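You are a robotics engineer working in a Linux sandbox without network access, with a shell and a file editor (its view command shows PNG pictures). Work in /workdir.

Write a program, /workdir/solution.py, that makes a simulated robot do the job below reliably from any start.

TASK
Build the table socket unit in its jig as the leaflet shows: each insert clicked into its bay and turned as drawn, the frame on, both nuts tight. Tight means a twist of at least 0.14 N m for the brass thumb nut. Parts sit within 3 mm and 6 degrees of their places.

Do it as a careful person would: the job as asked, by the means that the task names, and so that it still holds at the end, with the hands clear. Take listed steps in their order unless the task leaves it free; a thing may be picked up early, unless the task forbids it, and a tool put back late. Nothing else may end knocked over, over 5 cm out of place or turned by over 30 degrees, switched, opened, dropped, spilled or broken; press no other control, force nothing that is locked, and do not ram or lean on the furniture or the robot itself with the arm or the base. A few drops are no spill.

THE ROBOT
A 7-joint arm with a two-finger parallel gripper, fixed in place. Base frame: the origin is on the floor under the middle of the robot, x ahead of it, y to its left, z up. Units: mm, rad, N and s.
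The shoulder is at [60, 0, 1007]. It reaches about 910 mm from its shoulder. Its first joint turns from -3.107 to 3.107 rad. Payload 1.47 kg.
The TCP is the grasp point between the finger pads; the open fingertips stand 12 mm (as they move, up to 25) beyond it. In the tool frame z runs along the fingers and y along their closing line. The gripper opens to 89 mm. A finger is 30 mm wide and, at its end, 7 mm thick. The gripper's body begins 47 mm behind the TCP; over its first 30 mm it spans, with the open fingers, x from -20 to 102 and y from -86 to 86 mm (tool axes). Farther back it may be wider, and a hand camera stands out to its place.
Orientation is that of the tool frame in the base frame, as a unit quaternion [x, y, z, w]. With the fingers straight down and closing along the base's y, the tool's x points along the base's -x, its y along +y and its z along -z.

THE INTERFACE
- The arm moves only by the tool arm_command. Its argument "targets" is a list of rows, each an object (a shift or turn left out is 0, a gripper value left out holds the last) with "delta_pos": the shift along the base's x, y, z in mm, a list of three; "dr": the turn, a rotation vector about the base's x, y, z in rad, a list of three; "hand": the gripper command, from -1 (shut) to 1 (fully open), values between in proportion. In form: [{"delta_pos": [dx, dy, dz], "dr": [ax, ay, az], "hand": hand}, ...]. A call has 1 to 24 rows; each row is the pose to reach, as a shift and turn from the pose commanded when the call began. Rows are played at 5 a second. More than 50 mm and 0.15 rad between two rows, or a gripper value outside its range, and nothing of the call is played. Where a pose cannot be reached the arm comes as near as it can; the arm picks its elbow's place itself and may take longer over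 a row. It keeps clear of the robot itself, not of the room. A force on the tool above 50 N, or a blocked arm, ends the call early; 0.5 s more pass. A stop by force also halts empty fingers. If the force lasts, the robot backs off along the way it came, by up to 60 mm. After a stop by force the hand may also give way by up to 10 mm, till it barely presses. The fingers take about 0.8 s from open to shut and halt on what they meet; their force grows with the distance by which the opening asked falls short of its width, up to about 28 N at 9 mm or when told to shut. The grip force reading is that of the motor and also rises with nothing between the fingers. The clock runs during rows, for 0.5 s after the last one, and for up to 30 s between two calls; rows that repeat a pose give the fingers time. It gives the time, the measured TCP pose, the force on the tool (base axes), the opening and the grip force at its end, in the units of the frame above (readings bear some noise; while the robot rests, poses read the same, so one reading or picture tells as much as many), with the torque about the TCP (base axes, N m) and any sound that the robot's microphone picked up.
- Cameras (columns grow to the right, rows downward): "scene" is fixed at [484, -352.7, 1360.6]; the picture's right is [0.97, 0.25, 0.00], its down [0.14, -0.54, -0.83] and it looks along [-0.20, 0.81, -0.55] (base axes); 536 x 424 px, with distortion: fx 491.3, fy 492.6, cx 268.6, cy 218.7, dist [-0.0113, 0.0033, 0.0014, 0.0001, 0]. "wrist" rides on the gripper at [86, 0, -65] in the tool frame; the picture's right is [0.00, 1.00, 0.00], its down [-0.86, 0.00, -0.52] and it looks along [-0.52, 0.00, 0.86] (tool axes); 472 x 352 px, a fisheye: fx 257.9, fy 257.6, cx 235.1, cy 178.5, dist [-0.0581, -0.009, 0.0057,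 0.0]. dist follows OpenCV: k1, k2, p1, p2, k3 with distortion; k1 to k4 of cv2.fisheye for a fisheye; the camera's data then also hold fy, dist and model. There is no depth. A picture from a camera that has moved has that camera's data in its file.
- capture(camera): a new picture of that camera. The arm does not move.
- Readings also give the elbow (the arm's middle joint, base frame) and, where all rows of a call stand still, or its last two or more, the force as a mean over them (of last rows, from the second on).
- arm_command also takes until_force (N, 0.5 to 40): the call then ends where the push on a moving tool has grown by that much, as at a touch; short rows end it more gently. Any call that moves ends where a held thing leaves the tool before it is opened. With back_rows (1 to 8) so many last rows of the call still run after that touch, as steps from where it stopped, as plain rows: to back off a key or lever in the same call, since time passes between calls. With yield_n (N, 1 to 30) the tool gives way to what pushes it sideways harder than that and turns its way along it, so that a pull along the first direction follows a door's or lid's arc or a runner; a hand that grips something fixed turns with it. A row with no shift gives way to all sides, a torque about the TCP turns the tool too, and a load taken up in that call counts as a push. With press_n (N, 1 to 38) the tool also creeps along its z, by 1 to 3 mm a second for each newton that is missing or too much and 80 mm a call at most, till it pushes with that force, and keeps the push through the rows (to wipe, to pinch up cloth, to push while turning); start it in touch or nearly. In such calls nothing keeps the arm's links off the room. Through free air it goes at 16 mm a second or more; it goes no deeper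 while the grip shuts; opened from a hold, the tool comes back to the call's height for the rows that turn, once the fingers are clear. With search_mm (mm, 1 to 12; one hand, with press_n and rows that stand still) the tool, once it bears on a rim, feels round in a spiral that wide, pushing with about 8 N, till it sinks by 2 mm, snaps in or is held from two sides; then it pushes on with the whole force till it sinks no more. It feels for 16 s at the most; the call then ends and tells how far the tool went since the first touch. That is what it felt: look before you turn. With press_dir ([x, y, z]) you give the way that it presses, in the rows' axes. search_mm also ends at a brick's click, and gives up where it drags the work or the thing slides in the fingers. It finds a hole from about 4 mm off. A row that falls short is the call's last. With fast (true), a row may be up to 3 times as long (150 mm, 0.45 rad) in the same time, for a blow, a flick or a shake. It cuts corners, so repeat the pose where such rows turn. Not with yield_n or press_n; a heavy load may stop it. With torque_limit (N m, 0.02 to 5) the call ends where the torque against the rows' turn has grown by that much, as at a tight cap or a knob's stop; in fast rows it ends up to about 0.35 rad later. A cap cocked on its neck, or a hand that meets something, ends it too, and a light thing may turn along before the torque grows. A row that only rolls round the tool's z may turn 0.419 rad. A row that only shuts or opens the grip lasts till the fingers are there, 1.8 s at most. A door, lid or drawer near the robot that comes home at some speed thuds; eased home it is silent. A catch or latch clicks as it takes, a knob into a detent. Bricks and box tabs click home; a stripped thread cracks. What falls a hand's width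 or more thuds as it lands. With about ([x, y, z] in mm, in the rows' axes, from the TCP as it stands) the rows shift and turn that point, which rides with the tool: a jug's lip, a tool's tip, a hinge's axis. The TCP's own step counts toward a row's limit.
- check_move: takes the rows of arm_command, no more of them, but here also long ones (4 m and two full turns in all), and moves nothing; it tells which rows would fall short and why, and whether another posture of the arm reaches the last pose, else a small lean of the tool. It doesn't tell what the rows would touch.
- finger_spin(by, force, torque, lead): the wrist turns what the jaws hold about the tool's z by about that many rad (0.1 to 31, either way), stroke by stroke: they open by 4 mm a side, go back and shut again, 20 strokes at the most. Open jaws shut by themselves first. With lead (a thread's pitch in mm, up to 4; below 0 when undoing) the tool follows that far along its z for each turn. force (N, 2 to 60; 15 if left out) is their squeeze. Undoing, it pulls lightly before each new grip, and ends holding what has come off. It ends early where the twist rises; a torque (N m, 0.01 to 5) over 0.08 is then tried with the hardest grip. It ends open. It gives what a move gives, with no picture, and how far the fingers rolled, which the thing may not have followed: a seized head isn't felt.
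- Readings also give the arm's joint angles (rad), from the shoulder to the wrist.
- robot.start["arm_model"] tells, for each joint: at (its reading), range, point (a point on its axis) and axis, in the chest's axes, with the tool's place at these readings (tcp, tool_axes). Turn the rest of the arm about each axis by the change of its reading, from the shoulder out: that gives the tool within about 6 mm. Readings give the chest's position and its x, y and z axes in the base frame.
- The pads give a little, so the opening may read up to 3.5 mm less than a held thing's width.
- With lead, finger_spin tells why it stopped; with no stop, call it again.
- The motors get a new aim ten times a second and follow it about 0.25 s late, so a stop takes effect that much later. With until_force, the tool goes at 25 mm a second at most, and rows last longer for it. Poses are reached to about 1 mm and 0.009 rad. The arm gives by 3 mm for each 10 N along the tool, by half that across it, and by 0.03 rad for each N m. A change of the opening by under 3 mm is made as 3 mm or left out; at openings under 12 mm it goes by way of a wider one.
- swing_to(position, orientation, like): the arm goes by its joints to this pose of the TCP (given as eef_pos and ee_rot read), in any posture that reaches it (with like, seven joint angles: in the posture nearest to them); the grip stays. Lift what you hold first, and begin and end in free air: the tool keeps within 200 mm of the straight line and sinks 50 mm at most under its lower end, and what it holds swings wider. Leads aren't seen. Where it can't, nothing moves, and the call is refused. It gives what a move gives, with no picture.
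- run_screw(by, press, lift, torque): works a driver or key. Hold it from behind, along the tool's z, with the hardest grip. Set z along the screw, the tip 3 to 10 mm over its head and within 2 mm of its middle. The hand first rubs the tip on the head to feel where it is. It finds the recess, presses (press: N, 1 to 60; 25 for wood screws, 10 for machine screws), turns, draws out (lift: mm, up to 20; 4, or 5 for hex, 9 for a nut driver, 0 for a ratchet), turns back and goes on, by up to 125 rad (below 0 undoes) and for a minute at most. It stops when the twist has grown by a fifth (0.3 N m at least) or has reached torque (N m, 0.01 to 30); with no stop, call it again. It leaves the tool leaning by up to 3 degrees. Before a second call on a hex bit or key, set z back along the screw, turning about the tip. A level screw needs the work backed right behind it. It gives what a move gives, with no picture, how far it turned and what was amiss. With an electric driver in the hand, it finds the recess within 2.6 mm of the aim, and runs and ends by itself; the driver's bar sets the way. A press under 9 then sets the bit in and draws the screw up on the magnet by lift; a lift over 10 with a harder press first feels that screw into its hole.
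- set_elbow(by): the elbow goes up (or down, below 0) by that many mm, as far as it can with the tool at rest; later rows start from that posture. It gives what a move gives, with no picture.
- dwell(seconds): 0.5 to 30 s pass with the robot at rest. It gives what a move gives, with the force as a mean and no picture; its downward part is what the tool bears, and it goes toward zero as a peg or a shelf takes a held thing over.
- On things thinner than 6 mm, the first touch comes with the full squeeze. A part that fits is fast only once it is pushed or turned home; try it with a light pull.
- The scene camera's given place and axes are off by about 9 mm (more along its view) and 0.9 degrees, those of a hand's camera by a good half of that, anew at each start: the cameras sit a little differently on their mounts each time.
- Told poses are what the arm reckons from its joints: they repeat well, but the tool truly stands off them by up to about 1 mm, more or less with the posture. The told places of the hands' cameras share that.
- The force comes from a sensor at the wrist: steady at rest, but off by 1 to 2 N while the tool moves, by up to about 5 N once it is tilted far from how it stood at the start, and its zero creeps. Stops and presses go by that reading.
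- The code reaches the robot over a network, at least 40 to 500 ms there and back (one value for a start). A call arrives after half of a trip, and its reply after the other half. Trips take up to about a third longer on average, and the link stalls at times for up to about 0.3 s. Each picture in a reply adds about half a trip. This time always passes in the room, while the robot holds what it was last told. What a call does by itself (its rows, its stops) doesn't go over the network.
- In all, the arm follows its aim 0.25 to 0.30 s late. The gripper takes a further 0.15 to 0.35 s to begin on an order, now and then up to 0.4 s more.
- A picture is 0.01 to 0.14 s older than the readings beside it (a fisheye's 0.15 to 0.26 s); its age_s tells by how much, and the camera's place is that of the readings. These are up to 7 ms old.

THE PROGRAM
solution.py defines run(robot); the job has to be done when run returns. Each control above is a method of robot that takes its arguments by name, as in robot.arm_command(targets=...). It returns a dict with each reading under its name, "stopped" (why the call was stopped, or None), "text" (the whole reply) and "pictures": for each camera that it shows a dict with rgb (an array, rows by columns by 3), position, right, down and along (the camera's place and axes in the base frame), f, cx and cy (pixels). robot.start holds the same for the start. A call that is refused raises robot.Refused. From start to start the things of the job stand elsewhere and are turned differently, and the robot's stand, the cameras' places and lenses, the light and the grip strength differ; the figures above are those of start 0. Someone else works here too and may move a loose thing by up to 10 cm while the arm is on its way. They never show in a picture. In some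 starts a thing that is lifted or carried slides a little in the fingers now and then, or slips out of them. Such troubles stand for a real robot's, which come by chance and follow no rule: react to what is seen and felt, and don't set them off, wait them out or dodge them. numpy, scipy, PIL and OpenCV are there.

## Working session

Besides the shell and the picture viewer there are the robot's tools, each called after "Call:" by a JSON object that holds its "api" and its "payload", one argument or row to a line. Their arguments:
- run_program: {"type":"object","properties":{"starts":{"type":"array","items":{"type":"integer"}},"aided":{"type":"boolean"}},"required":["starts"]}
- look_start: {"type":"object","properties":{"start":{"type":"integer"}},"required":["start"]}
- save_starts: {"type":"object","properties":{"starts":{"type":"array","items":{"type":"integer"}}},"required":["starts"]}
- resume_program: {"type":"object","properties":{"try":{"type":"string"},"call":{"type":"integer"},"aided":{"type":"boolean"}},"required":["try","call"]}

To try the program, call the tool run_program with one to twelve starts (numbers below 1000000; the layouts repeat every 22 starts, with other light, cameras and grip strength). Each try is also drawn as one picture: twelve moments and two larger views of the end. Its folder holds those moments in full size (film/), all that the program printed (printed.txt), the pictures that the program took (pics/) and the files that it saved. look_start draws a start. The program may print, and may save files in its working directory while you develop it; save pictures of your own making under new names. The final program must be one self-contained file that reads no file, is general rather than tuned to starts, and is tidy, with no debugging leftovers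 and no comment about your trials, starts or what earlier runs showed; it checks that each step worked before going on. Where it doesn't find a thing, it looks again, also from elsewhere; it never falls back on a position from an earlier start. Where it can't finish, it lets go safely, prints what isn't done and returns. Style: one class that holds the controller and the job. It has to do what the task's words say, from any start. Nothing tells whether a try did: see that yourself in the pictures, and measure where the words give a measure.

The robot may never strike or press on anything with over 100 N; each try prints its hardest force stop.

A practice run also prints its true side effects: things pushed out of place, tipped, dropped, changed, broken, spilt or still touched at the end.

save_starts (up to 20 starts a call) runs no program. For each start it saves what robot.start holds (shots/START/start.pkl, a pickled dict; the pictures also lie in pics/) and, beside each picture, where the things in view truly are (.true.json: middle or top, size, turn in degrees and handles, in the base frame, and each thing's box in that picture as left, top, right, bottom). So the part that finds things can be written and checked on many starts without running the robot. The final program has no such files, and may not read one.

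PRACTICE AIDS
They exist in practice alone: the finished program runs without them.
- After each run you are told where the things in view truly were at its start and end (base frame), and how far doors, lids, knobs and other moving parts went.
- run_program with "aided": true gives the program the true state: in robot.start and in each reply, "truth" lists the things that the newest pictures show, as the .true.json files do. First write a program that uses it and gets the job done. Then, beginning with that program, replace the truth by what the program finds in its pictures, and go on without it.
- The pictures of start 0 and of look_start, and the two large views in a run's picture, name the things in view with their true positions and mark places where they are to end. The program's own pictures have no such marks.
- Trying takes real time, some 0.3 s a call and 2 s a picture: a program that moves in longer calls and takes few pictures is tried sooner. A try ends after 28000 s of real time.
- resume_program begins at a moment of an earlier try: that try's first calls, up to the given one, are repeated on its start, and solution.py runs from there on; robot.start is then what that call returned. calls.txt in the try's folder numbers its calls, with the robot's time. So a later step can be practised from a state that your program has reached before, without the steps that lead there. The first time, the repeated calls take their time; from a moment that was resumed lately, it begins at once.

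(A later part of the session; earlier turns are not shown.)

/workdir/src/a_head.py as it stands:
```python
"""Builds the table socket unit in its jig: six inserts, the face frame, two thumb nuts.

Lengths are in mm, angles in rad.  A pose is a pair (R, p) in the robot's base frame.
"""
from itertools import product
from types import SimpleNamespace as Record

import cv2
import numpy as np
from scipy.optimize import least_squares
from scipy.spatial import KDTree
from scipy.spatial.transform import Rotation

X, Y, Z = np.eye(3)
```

Call:
{"api": "run_program", "payload": {
  "starts": [70400,70401,70402,70403,70404,70405,70406,70407,70408,70409,70410]
}}

```text
start 70400: the program ran to its end; ended at 1452 s after 550 calls; force stops 0; side effects: none; picture: runs/034_start70400/film.png
truly, at the start (base frame, mm): face frame middle [317.0, 392.0, 746.0], turned -51.0 degrees; white mains insert middle [381.0, 590.0, 756.0], turned -27.0 degrees; black charging insert middle [433.0, 212.0, 751.0], turned 129.0 degrees; blue network insert middle [145.0, 591.0, 751.0], turned 77.0 degrees; yellow video insert middle [107.0, 484.0, 751.0], turned 145.0 degrees; green audio insert middle [243.0, 669.0, 751.0], turned -10.0 degrees; red mains insert middle [618.0, 213.0, 756.0], turned 65.0 degrees; brass thumb nut middle [473.0, 504.0, 747.0], turned 134.0 degrees; brass thumb nut middle [511.0, 310.0, 747.0], turned -140.0 degrees; leaking brown cell middle [725.0, 88.0, 762.0], turned -45.0 degrees; cell rest middle [725.0, 88.0, 750.0], turned -45.0 degrees; cell cover middle [861.0, -48.0, 757.0], turned -45.0 degrees; nut board middle [559.0, 339.0, 747.0], turned -45.0 degrees
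truly, at the end (base frame, mm): face frame middle [364.0, 492.0, 785.0], turned 135.0 degrees; white mains insert middle [313.0, 543.0, 775.0], turned 135.0 degrees; black charging insert middle [338.0, 517.0, 775.0], turned -45.0 degrees; blue network insert middle [356.0, 500.0, 775.0], turned -45.0 degrees; yellow video insert middle [373.0, 483.0, 775.0], turned -45.0 degrees; green audio insert middle [390.0, 465.0, 775.0], turned -45.0 degrees; red mains insert middle [416.0, 440.0, 775.0], turned -45.0 degrees; brass thumb nut middle [443.0, 412.0, 798.0], turned 138.0 degrees; socket housing middle [364.0, 491.0, 773.0], turned -45.0 degrees; nut board middle [559.0, 339.0, 747.0], turned -45.0 degrees; leaflet middle [573.0, 639.0, 873.0], turned -44.0 degrees
red mains insert: fitted
white mains insert: fitted
blue network insert: fitted
black charging insert: fitted
green audio insert: fitted
yellow video insert: slipped from the fingers
yellow video insert: not in its place, taking it anew
yellow video insert: fitted
face frame: not in its place, taking it anew
face frame: not in its place, taking it anew
face frame: fitted
left thumb nut: fitted
right thumb nut: fitted
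The socket unit is built.

start 70401: the program ran to its end; ended at 1198 s after 465 calls; force stops 0; side effects: none; picture: runs/034_start70401/film.png
truly, at the start (base frame, mm): face frame middle [347.0, 188.0, 746.0], turned 130.0 degrees; white mains insert middle [386.0, 283.0, 756.0], turned -121.0 degrees; black charging insert middle [581.0, 126.0, 751.0], turned 44.0 degrees; blue network insert middle [343.0, 638.0, 751.0], turned 74.0 degrees; yellow video insert middle [392.0, 551.0, 751.0], turned -33.0 degrees; green audio insert middle [536.0, 389.0, 751.0], turned -140.0 degrees; red mains insert middle [620.0, 306.0, 756.0], turned -110.0 degrees; brass thumb nut middle [510.0, 24.0, 747.0], turned 3.0 degrees; brass thumb nut middle [705.0, 236.0, 747.0], turned 135.0 degrees; socket housing middle [470.0, 315.0, 773.0], turned -45.0 degrees; leaflet middle [738.0, 398.0, 873.0], turned -43.0 degrees; nut board middle [665.0, 163.0, 747.0], turned -45.0 degrees
truly, at the end (base frame, mm): face frame middle [471.0, 314.0, 785.0], turned 135.0 degrees; white mains insert middle [419.0, 365.0, 775.0], turned -45.0 degrees; black charging insert middle [444.0, 340.0, 775.0], turned -45.0 degrees; blue network insert middle [461.0, 323.0, 775.0], turned -45.0 degrees; yellow video insert middle [479.0, 305.0, 775.0], turned -45.0 degrees; green audio insert middle [496.0, 288.0, 775.0], turned -45.0 degrees; red mains insert middle [521.0, 263.0, 775.0], turned -45.0 degrees; brass thumb nut middle [391.0, 393.0, 798.0], turned 156.0 degrees; brass thumb nut middle [549.0, 235.0, 798.0], turned -88.0 degrees; socket housing middle [470.0, 314.0, 773.0], turned -45.0 degrees; nut board middle [665.0, 163.0, 747.0], turned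 -45.0 degrees; leaflet middle [738.0, 398.0, 873.0], turned -43.0 degrees
red mains insert: fitted
white mains insert: fitted
blue network insert: fitted
black charging insert: fitted
green audio insert: fitted
yellow video insert: fitted
face frame: fitted
left thumb nut: fitted
right thumb nut: fitted
The socket unit is built.

start 70402: the program ran to its end; ended at 1437 s after 515 calls; force stops 0; side effects: none; picture: runs/034_start70402/film.png
truly, at the start (base frame, mm): face frame middle [492.0, 168.0, 746.0], turned -93.0 degrees; white mains insert middle [645.0, 373.0, 756.0], turned 171.0 degrees; black charging insert middle [477.0, -174.0, 751.0], turned 167.0 degrees; blue network insert middle [740.0, 357.0, 751.0], turned -25.0 degrees; yellow video insert middle [737.0, 473.0, 751.0], turned -122.0 degrees; green audio insert middle [542.0, 352.0, 751.0], turned 125.0 degrees; red mains insert middle [550.0, -108.0, 756.0], turned 159.0 degrees; brass thumb nut middle [722.0, 150.0, 747.0], turned 28.0 degrees; brass thumb nut middle [729.0, 62.0, 747.0], turned -171.0 degrees; nut board middle [685.0, -105.0, 747.0], turned -90.0 degrees; socket housing middle [655.0, 140.0, 773.0], turned -90.0 degrees
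truly, at the end (base frame, mm): face frame middle [655.0, 141.0, 785.0], turned -90.0 degrees; white mains insert middle [655.0, 213.0, 775.0], turned 90.0 degrees; black charging insert middle [655.0, 177.0, 775.0], turned -90.0 degrees; blue network insert middle [655.0, 153.0, 775.0], turned -90.0 degrees; yellow video insert middle [655.0, 128.0, 775.0], turned -90.0 degrees; green audio insert middle [655.0, 104.0, 775.0], turned -90.0 degrees; red mains insert middle [655.0, 68.0, 775.0], turned -90.0 degrees; brass thumb nut middle [655.0, 252.0, 798.0], turned 1.0 degrees; brass thumb nut middle [655.0, 28.0, 798.0], turned 147.0 degrees; socket housing middle [655.0, 140.0, 773.0], turned -90.0 degrees; nut board middle [685.0, -105.0, 747.0], turned -90.0 degrees; leaflet middle [911.0, 232.0, 873.0], turned -91.0 degrees
red mains insert: fitted
white mains insert: fitted
blue network insert: fitted
black charging insert: fitted
green audio insert: fitted
yellow video insert: fitted
face frame: not in its place, taking it anew
face frame: not in its place, taking it anew
face frame: fitted
left thumb nut: fitted
right thumb nut: fitted
The socket unit is built.

start 70403: the program ran to its end; ended at 1227 s after 546 calls; force stops 0; side effects: none; picture: runs/034_start70403/film.png
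truly, at the start (base frame, mm): face frame middle [285.0, 282.0, 746.0], turned -77.0 degrees; white mains insert middle [99.0, 414.0, 756.0], turned -62.0 degrees; black charging insert middle [494.0, 151.0, 751.0], turned -53.0 degrees; blue network insert middle [191.0, 444.0, 751.0], turned -73.0 degrees; yellow video insert middle [372.0, 678.0, 751.0], turned -121.0 degrees; green audio insert middle [266.0, 556.0, 751.0], turned -76.0 degrees; red mains insert middle [717.0, 171.0, 756.0], turned 119.0 degrees; brass thumb nut middle [588.0, 188.0, 755.0], turned -106.0 degrees; brass thumb nut middle [468.0, 442.0, 747.0], turned -48.0 degrees; nut board middle [556.0, 199.0, 747.0], turned -48.0 degrees
truly, at the end (base frame, mm): face frame middle [351.0, 334.0, 746.0], turned -46.0 degrees; white mains insert middle [348.0, 437.0, 775.0], turned -45.0 degrees; black charging insert middle [373.0, 411.0, 775.0], turned -45.0 degrees; blue network insert middle [390.0, 394.0, 775.0], turned -45.0 degrees; yellow video insert middle [408.0, 377.0, 775.0], turned -45.0 degrees; green audio insert middle [425.0, 359.0, 775.0], turned -45.0 degrees; red mains insert middle [450.0, 334.0, 775.0], turned 135.0 degrees; brass thumb nut middle [588.0, 188.0, 755.0], turned -106.0 degrees; brass thumb nut middle [468.0, 442.0, 747.0], turned -48.0 degrees; socket housing middle [399.0, 385.0, 773.0], turned -45.0 degrees; nut board middle [556.0, 199.0, 747.0], turned -48.0 degrees; leaflet middle [662.0, 485.0, 873.0], turned -42.0 degrees
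red mains insert: slipped from the fingers
red mains insert: not in its place, taking it anew
red mains insert: fitted
white mains insert: fitted
blue network insert: slipped from the fingers
blue network insert: slipped from the fingers
blue network insert: not in its place, taking it anew
blue network insert: fitted
black charging insert: fitted
green audio insert: fitted
yellow video insert: fitted
face frame: slipped from the fingers
face frame: not in its place, taking it anew
Starting over: there is no room to take hold of the face frame
Starting over: there is no room to take hold of the face frame
Stopping: there is no room to take hold of the face frame
Not done: face frame, left thumb nut, right thumb nut

start 70404: the program ran to its end; ended at 1267 s after 476 calls; force stops 0; side effects: none; picture: runs/034_start70404/film.png
truly, at the start (base frame, mm): face frame middle [363.0, 412.0, 746.0], turned -46.0 degrees; white mains insert middle [317.0, 351.0, 756.0], turned 162.0 degrees; black charging insert middle [514.0, 269.0, 751.0], turned -44.0 degrees; blue network insert middle [247.0, 616.0, 751.0], turned -72.0 degrees; yellow video insert middle [303.0, 684.0, 751.0], turned -156.0 degrees; green audio insert middle [347.0, 618.0, 751.0], turned -151.0 degrees; red mains insert middle [692.0, 154.0, 756.0], turned -30.0 degrees; brass thumb nut middle [491.0, 539.0, 747.0], turned 80.0 degrees; brass thumb nut middle [480.0, 164.0, 747.0], turned -17.0 degrees; socket housing middle [470.0, 456.0, 773.0], turned -45.0 degrees; nut board middle [665.0, 304.0, 747.0], turned -45.0 degrees
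truly, at the end (base frame, mm): face frame middle [470.0, 456.0, 785.0], turned 135.0 degrees; white mains insert middle [419.0, 507.0, 775.0], turned -45.0 degrees; black charging insert middle [444.0, 482.0, 775.0], turned -45.0 degrees; blue network insert middle [461.0, 465.0, 775.0], turned -45.0 degrees; yellow video insert middle [479.0, 447.0, 775.0], turned -45.0 degrees; green audio insert middle [496.0, 430.0, 775.0], turned -45.0 degrees; red mains insert middle [521.0, 405.0, 775.0], turned 135.0 degrees; brass thumb nut middle [391.0, 535.0, 798.0], turned -113.0 degrees; brass thumb nut middle [549.0, 377.0, 798.0], turned 89.0 degrees; socket housing middle [470.0, 456.0, 773.0], turned -45.0 degrees; nut board middle [665.0, 304.0, 747.0], turned -45.0 degrees; leaflet middle [616.0, 621.0, 873.0], turned -39.0 degrees
red mains insert: fitted
white mains insert: fitted
blue network insert: fitted
black charging insert: fitted
green audio insert: fitted
yellow video insert: fitted
face frame: fitted
left thumb nut: fitted
right thumb nut: fitted
The socket unit is built.

start 70405: the program ran to its end; ended at 1283 s after 493 calls; force stops 0; side effects: none; picture: runs/034_start70405/film.png
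truly, at the start (base frame, mm): face frame middle [342.0, 438.0, 746.0], turned -48.0 degrees; white mains insert middle [207.0, 763.0, 756.0], turned -44.0 degrees; black charging insert middle [427.0, 226.0, 751.0], turned 167.0 degrees; blue network insert middle [246.0, 644.0, 751.0], turned -138.0 degrees; yellow video insert middle [257.0, 395.0, 751.0], turned -152.0 degrees; green audio insert middle [149.0, 629.0, 751.0], turned -9.0 degrees; red mains insert middle [508.0, 305.0, 756.0], turned -32.0 degrees; brass thumb nut middle [492.0, 601.0, 747.0], turned -76.0 degrees; brass thumb nut middle [574.0, 454.0, 747.0], turned -9.0 degrees; socket housing middle [435.0, 491.0, 773.0], turned -45.0 degrees; nut board middle [629.0, 339.0, 747.0], turned -45.0 degrees
truly, at the end (base frame, mm): face frame middle [434.0, 492.0, 785.0], turned 135.0 degrees; white mains insert middle [383.0, 543.0, 775.0], turned 135.0 degrees; black charging insert middle [409.0, 518.0, 775.0], turned -45.0 degrees; blue network insert middle [426.0, 500.0, 775.0], turned -45.0 degrees; yellow video insert middle [443.0, 483.0, 775.0], turned -45.0 degrees; green audio insert middle [461.0, 466.0, 775.0], turned -45.0 degrees; red mains insert middle [486.0, 440.0, 775.0], turned -45.0 degrees; brass thumb nut middle [514.0, 412.0, 798.0], turned 120.0 degrees; brass thumb nut middle [355.0, 571.0, 798.0], turned -35.0 degrees; socket housing middle [435.0, 492.0, 773.0], turned -45.0 degrees; nut board middle [629.0, 339.0, 747.0], turned -45.0 degrees; leaflet middle [613.0, 697.0, 873.0], turned -43.0 degrees
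red mains insert: fitted
white mains insert: fitted
blue network insert: fitted
black charging insert: fitted
green audio insert: fitted
yellow video insert: fitted
face frame: fitted
left thumb nut: fitted
right thumb nut: fitted
The socket unit is built.

start 70406: the program ran to its end; ended at 1334 s after 548 calls; force stops 0; side effects: none; picture: runs/034_start70406/film.png
truly, at the start (base frame, mm): face frame middle [407.0, 314.0, 746.0], turned -23.0 degrees; white mains insert middle [226.0, 636.0, 756.0], turned -4.0 degrees; black charging insert middle [563.0, 179.0, 751.0], turned -63.0 degrees; blue network insert middle [330.0, 690.0, 751.0], turned 80.0 degrees; yellow video insert middle [534.0, 525.0, 751.0], turned -50.0 degrees; green audio insert middle [150.0, 550.0, 751.0], turned 96.0 degrees; red mains insert middle [687.0, 380.0, 756.0], turned 57.0 degrees; brass thumb nut middle [590.0, 446.0, 747.0], turned 79.0 degrees; brass thumb nut middle [527.0, 347.0, 747.0], turned -72.0 degrees; socket housing middle [435.0, 491.0, 773.0], turned -45.0 degrees
truly, at the end (base frame, mm): face frame middle [435.0, 492.0, 785.0], turned 135.0 degrees; white mains insert middle [383.0, 543.0, 775.0], turned -45.0 degrees; black charging insert middle [408.0, 517.0, 775.0], turned -45.0 degrees; blue network insert middle [426.0, 500.0, 775.0], turned -45.0 degrees; yellow video insert middle [443.0, 483.0, 775.0], turned -45.0 degrees; green audio insert middle [460.0, 465.0, 775.0], turned -45.0 degrees; red mains insert middle [486.0, 440.0, 775.0], turned 135.0 degrees; brass thumb nut middle [514.0, 412.0, 798.0], turned 80.0 degrees; brass thumb nut middle [355.0, 570.0, 798.0], turned 23.0 degrees; socket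 housing middle [434.0, 491.0, 773.0], turned -45.0 degrees; nut board middle [629.0, 339.0, 747.0], turned -45.0 degrees; leaflet middle [645.0, 645.0, 873.0], turned -49.0 degrees
red mains insert: fitted
white mains insert: fitted
blue network insert: fitted
black charging insert: fitted
green audio insert: slipped from the fingers
green audio insert: fitted
yellow video insert: fitted
face frame: fitted
left thumb nut: fitted
right thumb nut: fitted
The socket unit is built.

start 70407: the program ran to its end; ended at 1933 s after 739 calls; force stops 0; side effects: none; picture: runs/034_start70407/film.png
truly, at the start (base frame, mm): face frame middle [460.0, 276.0, 746.0], turned -115.0 degrees; white mains insert middle [704.0, 300.0, 756.0], turned -178.0 degrees; black charging insert middle [685.0, 182.0, 751.0], turned -119.0 degrees; blue network insert middle [640.0, 475.0, 751.0], turned -120.0 degrees; yellow video insert middle [511.0, 465.0, 751.0], turned 179.0 degrees; green audio insert middle [690.0, 402.0, 751.0], turned 56.0 degrees; red mains insert middle [465.0, 94.0, 756.0], turned 66.0 degrees; brass thumb nut middle [696.0, 11.0, 747.0], turned -147.0 degrees; brass thumb nut middle [745.0, -36.0, 747.0], turned 103.0 degrees; nut board middle [635.0, -5.0, 747.0], turned -90.0 degrees; leaking brown cell middle [575.0, -300.0, 762.0], turned -90.0 degrees; cell rest middle [575.0, -300.0, 750.0], turned -90.0 degrees; socket housing middle [605.0, 240.0, 773.0], turned -90.0 degrees
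truly, at the end (base frame, mm): face frame middle [605.0, 240.0, 785.0], turned -90.0 degrees; white mains insert middle [605.0, 313.0, 775.0], turned -90.0 degrees; black charging insert middle [605.0, 277.0, 775.0], turned -90.0 degrees; blue network insert middle [605.0, 253.0, 775.0], turned -90.0 degrees; yellow video insert middle [605.0, 228.0, 775.0], turned -90.0 degrees; green audio insert middle [605.0, 204.0, 775.0], turned -90.0 degrees; red mains insert middle [605.0, 168.0, 775.0], turned 90.0 degrees; brass thumb nut middle [605.0, 352.0, 798.0], turned -143.0 degrees; brass thumb nut middle [605.0, 128.0, 798.0], turned -149.0 degrees; socket housing middle [605.0, 240.0, 773.0], turned -90.0 degrees; nut board middle [635.0, -5.0, 747.0], turned -90.0 degrees; leaflet middle [854.0, 215.0, 873.0], turned -87.0 degrees
red mains insert: fitted
white mains insert: slipped from the fingers
white mains insert: fitted
blue network insert: slipped from the fingers
blue network insert: fitted
black charging insert: slipped from the fingers
black charging insert: not in its place, taking it anew
black charging insert: fitted
green audio insert: fitted
yellow video insert: slipped from the fingers
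yellow video insert: fitted
face frame: fitted
left thumb nut: fitted
right thumb nut: fitted
The socket unit is built.

start 70408: the program ran to its end; ended at 1354 s after 514 calls; force stops 0; side effects: none; picture: runs/034_start70408/film.png
truly, at the start (base frame, mm): face frame middle [326.0, 208.0, 746.0], turned 129.0 degrees; white mains insert middle [472.0, 454.0, 756.0], turned -61.0 degrees; black charging insert middle [645.0, 222.0, 751.0], turned 119.0 degrees; blue network insert middle [132.0, 570.0, 751.0], turned -93.0 degrees; yellow video insert middle [16.0, 505.0, 751.0], turned -67.0 degrees; green audio insert middle [209.0, 543.0, 751.0], turned -130.0 degrees; red mains insert middle [367.0, 571.0, 756.0], turned 9.0 degrees; brass thumb nut middle [508.0, 387.0, 747.0], turned -60.0 degrees; brass thumb nut middle [406.0, 270.0, 747.0], turned -58.0 degrees; nut board middle [559.0, 269.0, 747.0], turned -45.0 degrees; socket housing middle [364.0, 421.0, 773.0], turned -45.0 degrees
truly, at the end (base frame, mm): face frame middle [364.0, 421.0, 785.0], turned -45.0 degrees; white mains insert middle [313.0, 471.0, 775.0], turned -45.0 degrees; black charging insert middle [338.0, 446.0, 775.0], turned -45.0 degrees; blue network insert middle [355.0, 429.0, 775.0], turned -45.0 degrees; yellow video insert middle [373.0, 412.0, 775.0], turned -45.0 degrees; green audio insert middle [390.0, 394.0, 775.0], turned -45.0 degrees; red mains insert middle [415.0, 369.0, 775.0], turned -45.0 degrees; brass thumb nut middle [443.0, 341.0, 798.0], turned -105.0 degrees; brass thumb nut middle [285.0, 499.0, 798.0], turned -82.0 degrees; socket housing middle [364.0, 420.0, 773.0], turned -45.0 degrees; nut board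 middle [559.0, 269.0, 747.0], turned -45.0 degrees; leaflet middle [572.0, 586.0, 873.0], turned -47.0 degrees
red mains insert: fitted
white mains insert: fitted
blue network insert: fitted
black charging insert: fitted
green audio insert: fitted
yellow video insert: fitted
face frame: fitted
left thumb nut: not in its place, taking it anew
left thumb nut: slipped from the fingers
left thumb nut: not in its place, taking it anew
left thumb nut: fitted
right thumb nut: fitted
The socket unit is built.

start 70409: the program ran to its end; ended at 1417 s after 554 calls; force stops 0; side effects: none; picture: runs/034_start70409/film.png
truly, at the start (base frame, mm): face frame middle [299.0, 377.0, 746.0], turned -35.0 degrees; white mains insert middle [262.0, 287.0, 756.0], turned -131.0 degrees; black charging insert middle [463.0, 199.0, 751.0], turned -128.0 degrees; blue network insert middle [276.0, 728.0, 751.0], turned 118.0 degrees; yellow video insert middle [211.0, 540.0, 751.0], turned -105.0 degrees; green audio insert middle [402.0, 586.0, 751.0], turned -146.0 degrees; red mains insert middle [698.0, 329.0, 756.0], turned 148.0 degrees; brass thumb nut middle [696.0, 188.0, 747.0], turned -164.0 degrees; brass thumb nut middle [567.0, 215.0, 747.0], turned -117.0 degrees
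truly, at the end (base frame, mm): face frame middle [434.0, 421.0, 785.0], turned 135.0 degrees; white mains insert middle [383.0, 472.0, 775.0], turned -45.0 degrees; black charging insert middle [409.0, 447.0, 775.0], turned -45.0 degrees; blue network insert middle [426.0, 430.0, 775.0], turned -45.0 degrees; yellow video insert middle [443.0, 412.0, 775.0], turned -45.0 degrees; green audio insert middle [461.0, 395.0, 775.0], turned -45.0 degrees; red mains insert middle [486.0, 369.0, 775.0], turned -45.0 degrees; brass thumb nut middle [514.0, 341.0, 798.0], turned -64.0 degrees; brass thumb nut middle [356.0, 500.0, 798.0], turned -127.0 degrees; socket housing middle [435.0, 421.0, 773.0], turned -45.0 degrees; nut board middle [629.0, 269.0, 747.0], turned -45.0 degrees; leaflet middle [573.0, 658.0, 873.0], turned -43.0 degrees
red mains insert: fitted
white mains insert: fitted
blue network insert: fitted
black charging insert: fitted
green audio insert: fitted
yellow video insert: fitted
face frame: fitted
left thumb nut: fitted
right thumb nut: fitted
The socket unit is built.

start 70410: the program ran to its end; ended at 1695 s after 712 calls; force stops 0; side effects: none; picture: runs/034_start70410/film.png
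truly, at the start (base frame, mm): face frame middle [251.0, 381.0, 746.0], turned 119.0 degrees; white mains insert middle [154.0, 629.0, 756.0], turned -159.0 degrees; black charging insert middle [464.0, 300.0, 751.0], turned -57.0 degrees; blue network insert middle [0.0, 671.0, 751.0], turned 156.0 degrees; yellow video insert middle [444.0, 578.0, 751.0], turned -124.0 degrees; green audio insert middle [200.0, 811.0, 751.0], turned -33.0 degrees; red mains insert middle [488.0, 231.0, 756.0], turned -55.0 degrees; brass thumb nut middle [367.0, 266.0, 747.0], turned 41.0 degrees; brass thumb nut middle [570.0, 505.0, 747.0], turned -143.0 degrees; socket housing middle [329.0, 527.0, 773.0], turned -45.0 degrees
truly, at the end (base frame, mm): face frame middle [329.0, 527.0, 785.0], turned 135.0 degrees; white mains insert middle [277.0, 578.0, 775.0], turned -45.0 degrees; black charging insert middle [303.0, 552.0, 775.0], turned -45.0 degrees; blue network insert middle [320.0, 535.0, 775.0], turned -45.0 degrees; yellow video insert middle [337.0, 518.0, 775.0], turned -45.0 degrees; green audio insert middle [354.0, 500.0, 775.0], turned -45.0 degrees; red mains insert middle [380.0, 475.0, 775.0], turned -45.0 degrees; brass thumb nut middle [249.0, 606.0, 798.0], turned 147.0 degrees; brass thumb nut middle [408.0, 447.0, 798.0], turned -150.0 degrees; socket housing middle [328.0, 526.0, 773.0], turned -45.0 degrees; nut board middle [523.0, 375.0, 747.0], turned -45.0 degrees; leaflet middle [454.0, 783.0, 873.0], turned -43.0 degrees
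red mains insert: fitted
white mains insert: fitted
blue network insert: fitted
black charging insert: slipped from the fingers
black charging insert: fitted
green audio insert: fitted
yellow video insert: slipped from the fingers
yellow video insert: not in its place, taking it anew
yellow video insert: fitted
face frame: fitted
left thumb nut: slipped from the fingers
left thumb nut: not in its place, taking it anew
left thumb nut: slipped from the fingers
left thumb nut: fitted
right thumb nut: slipped from the fingers
right thumb nut: fitted
The socket unit is built.
```

```bash
cd /workdir && ls && md5sum solution.py && wc -l src/*.py && cat build.sh && cat cfg.py && ls runs | tail -30
```

```text
__pycache__
build.sh
cfg.py
coarse.py
data.py
dbg.py
drops.py
ed.py
final.py
ik.py
inhand.py
kin.py
lg.sh
lib.py
mkdrop.py
mkresume.py
mont.py
pics
runs
rv.py
shots
solution.py
src
st.sh
start0
t_abs.py
t_cal.py
t_cal2.py
t_cal3.py
t_cal4.py
t_close.py
t_col.py
t_edge.py
t_face.py
t_find.py
t_hold.py
t_mark.py
t_mark2.py
t_mask.py
t_mc.py
t_nut.py
t_nut2.py
t_nut3.py
t_nut4.py
t_nut5.py
t_nut6.py
t_pre.py
t_sift.py
t_tint.py
tab.py
tmp
und.py
8d61893eff45272b5a5411066f7c15bf  solution.py
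   14 src/a_head.py
   68 src/b_geom.py
  101 src/c2_hand.py
  100 src/c_shape.py
  164 src/d_view.py
  220 src/e_find.py
  103 src/f_grasp.py
  894 src/g_job.py
 1664 total
#!/bin/bash
cd /workdir
cat src/a_head.py src/b_geom.py src/c_shape.py src/c2_hand.py src/d_view.py src/e_find.py src/f_grasp.py src/g_job.py > final.py
if [ "$1" = final ]; then cp final.py solution.py; else cat final.py cfg.py dbg.py > solution.py; fi
python -m py_compile solution.py && wc -l final.py
DROP, DROP_MAX, SKIP, SEED = {}, 0, 0, 0
032_start204
032_start205
032_start206
032_start207
032_start208
032_start209
032_start210
033_start210
033_start211
033_start212
033_start213
033_start214
033_start215
033_start216
033_start217
033_start218
033_start219
033_start220
033_start221
034_start70400
034_start70401
034_start70402
034_start70403
034_start70404
034_start70405
034_start70406
034_start70407
034_start70408
034_start70409
034_start70410
```

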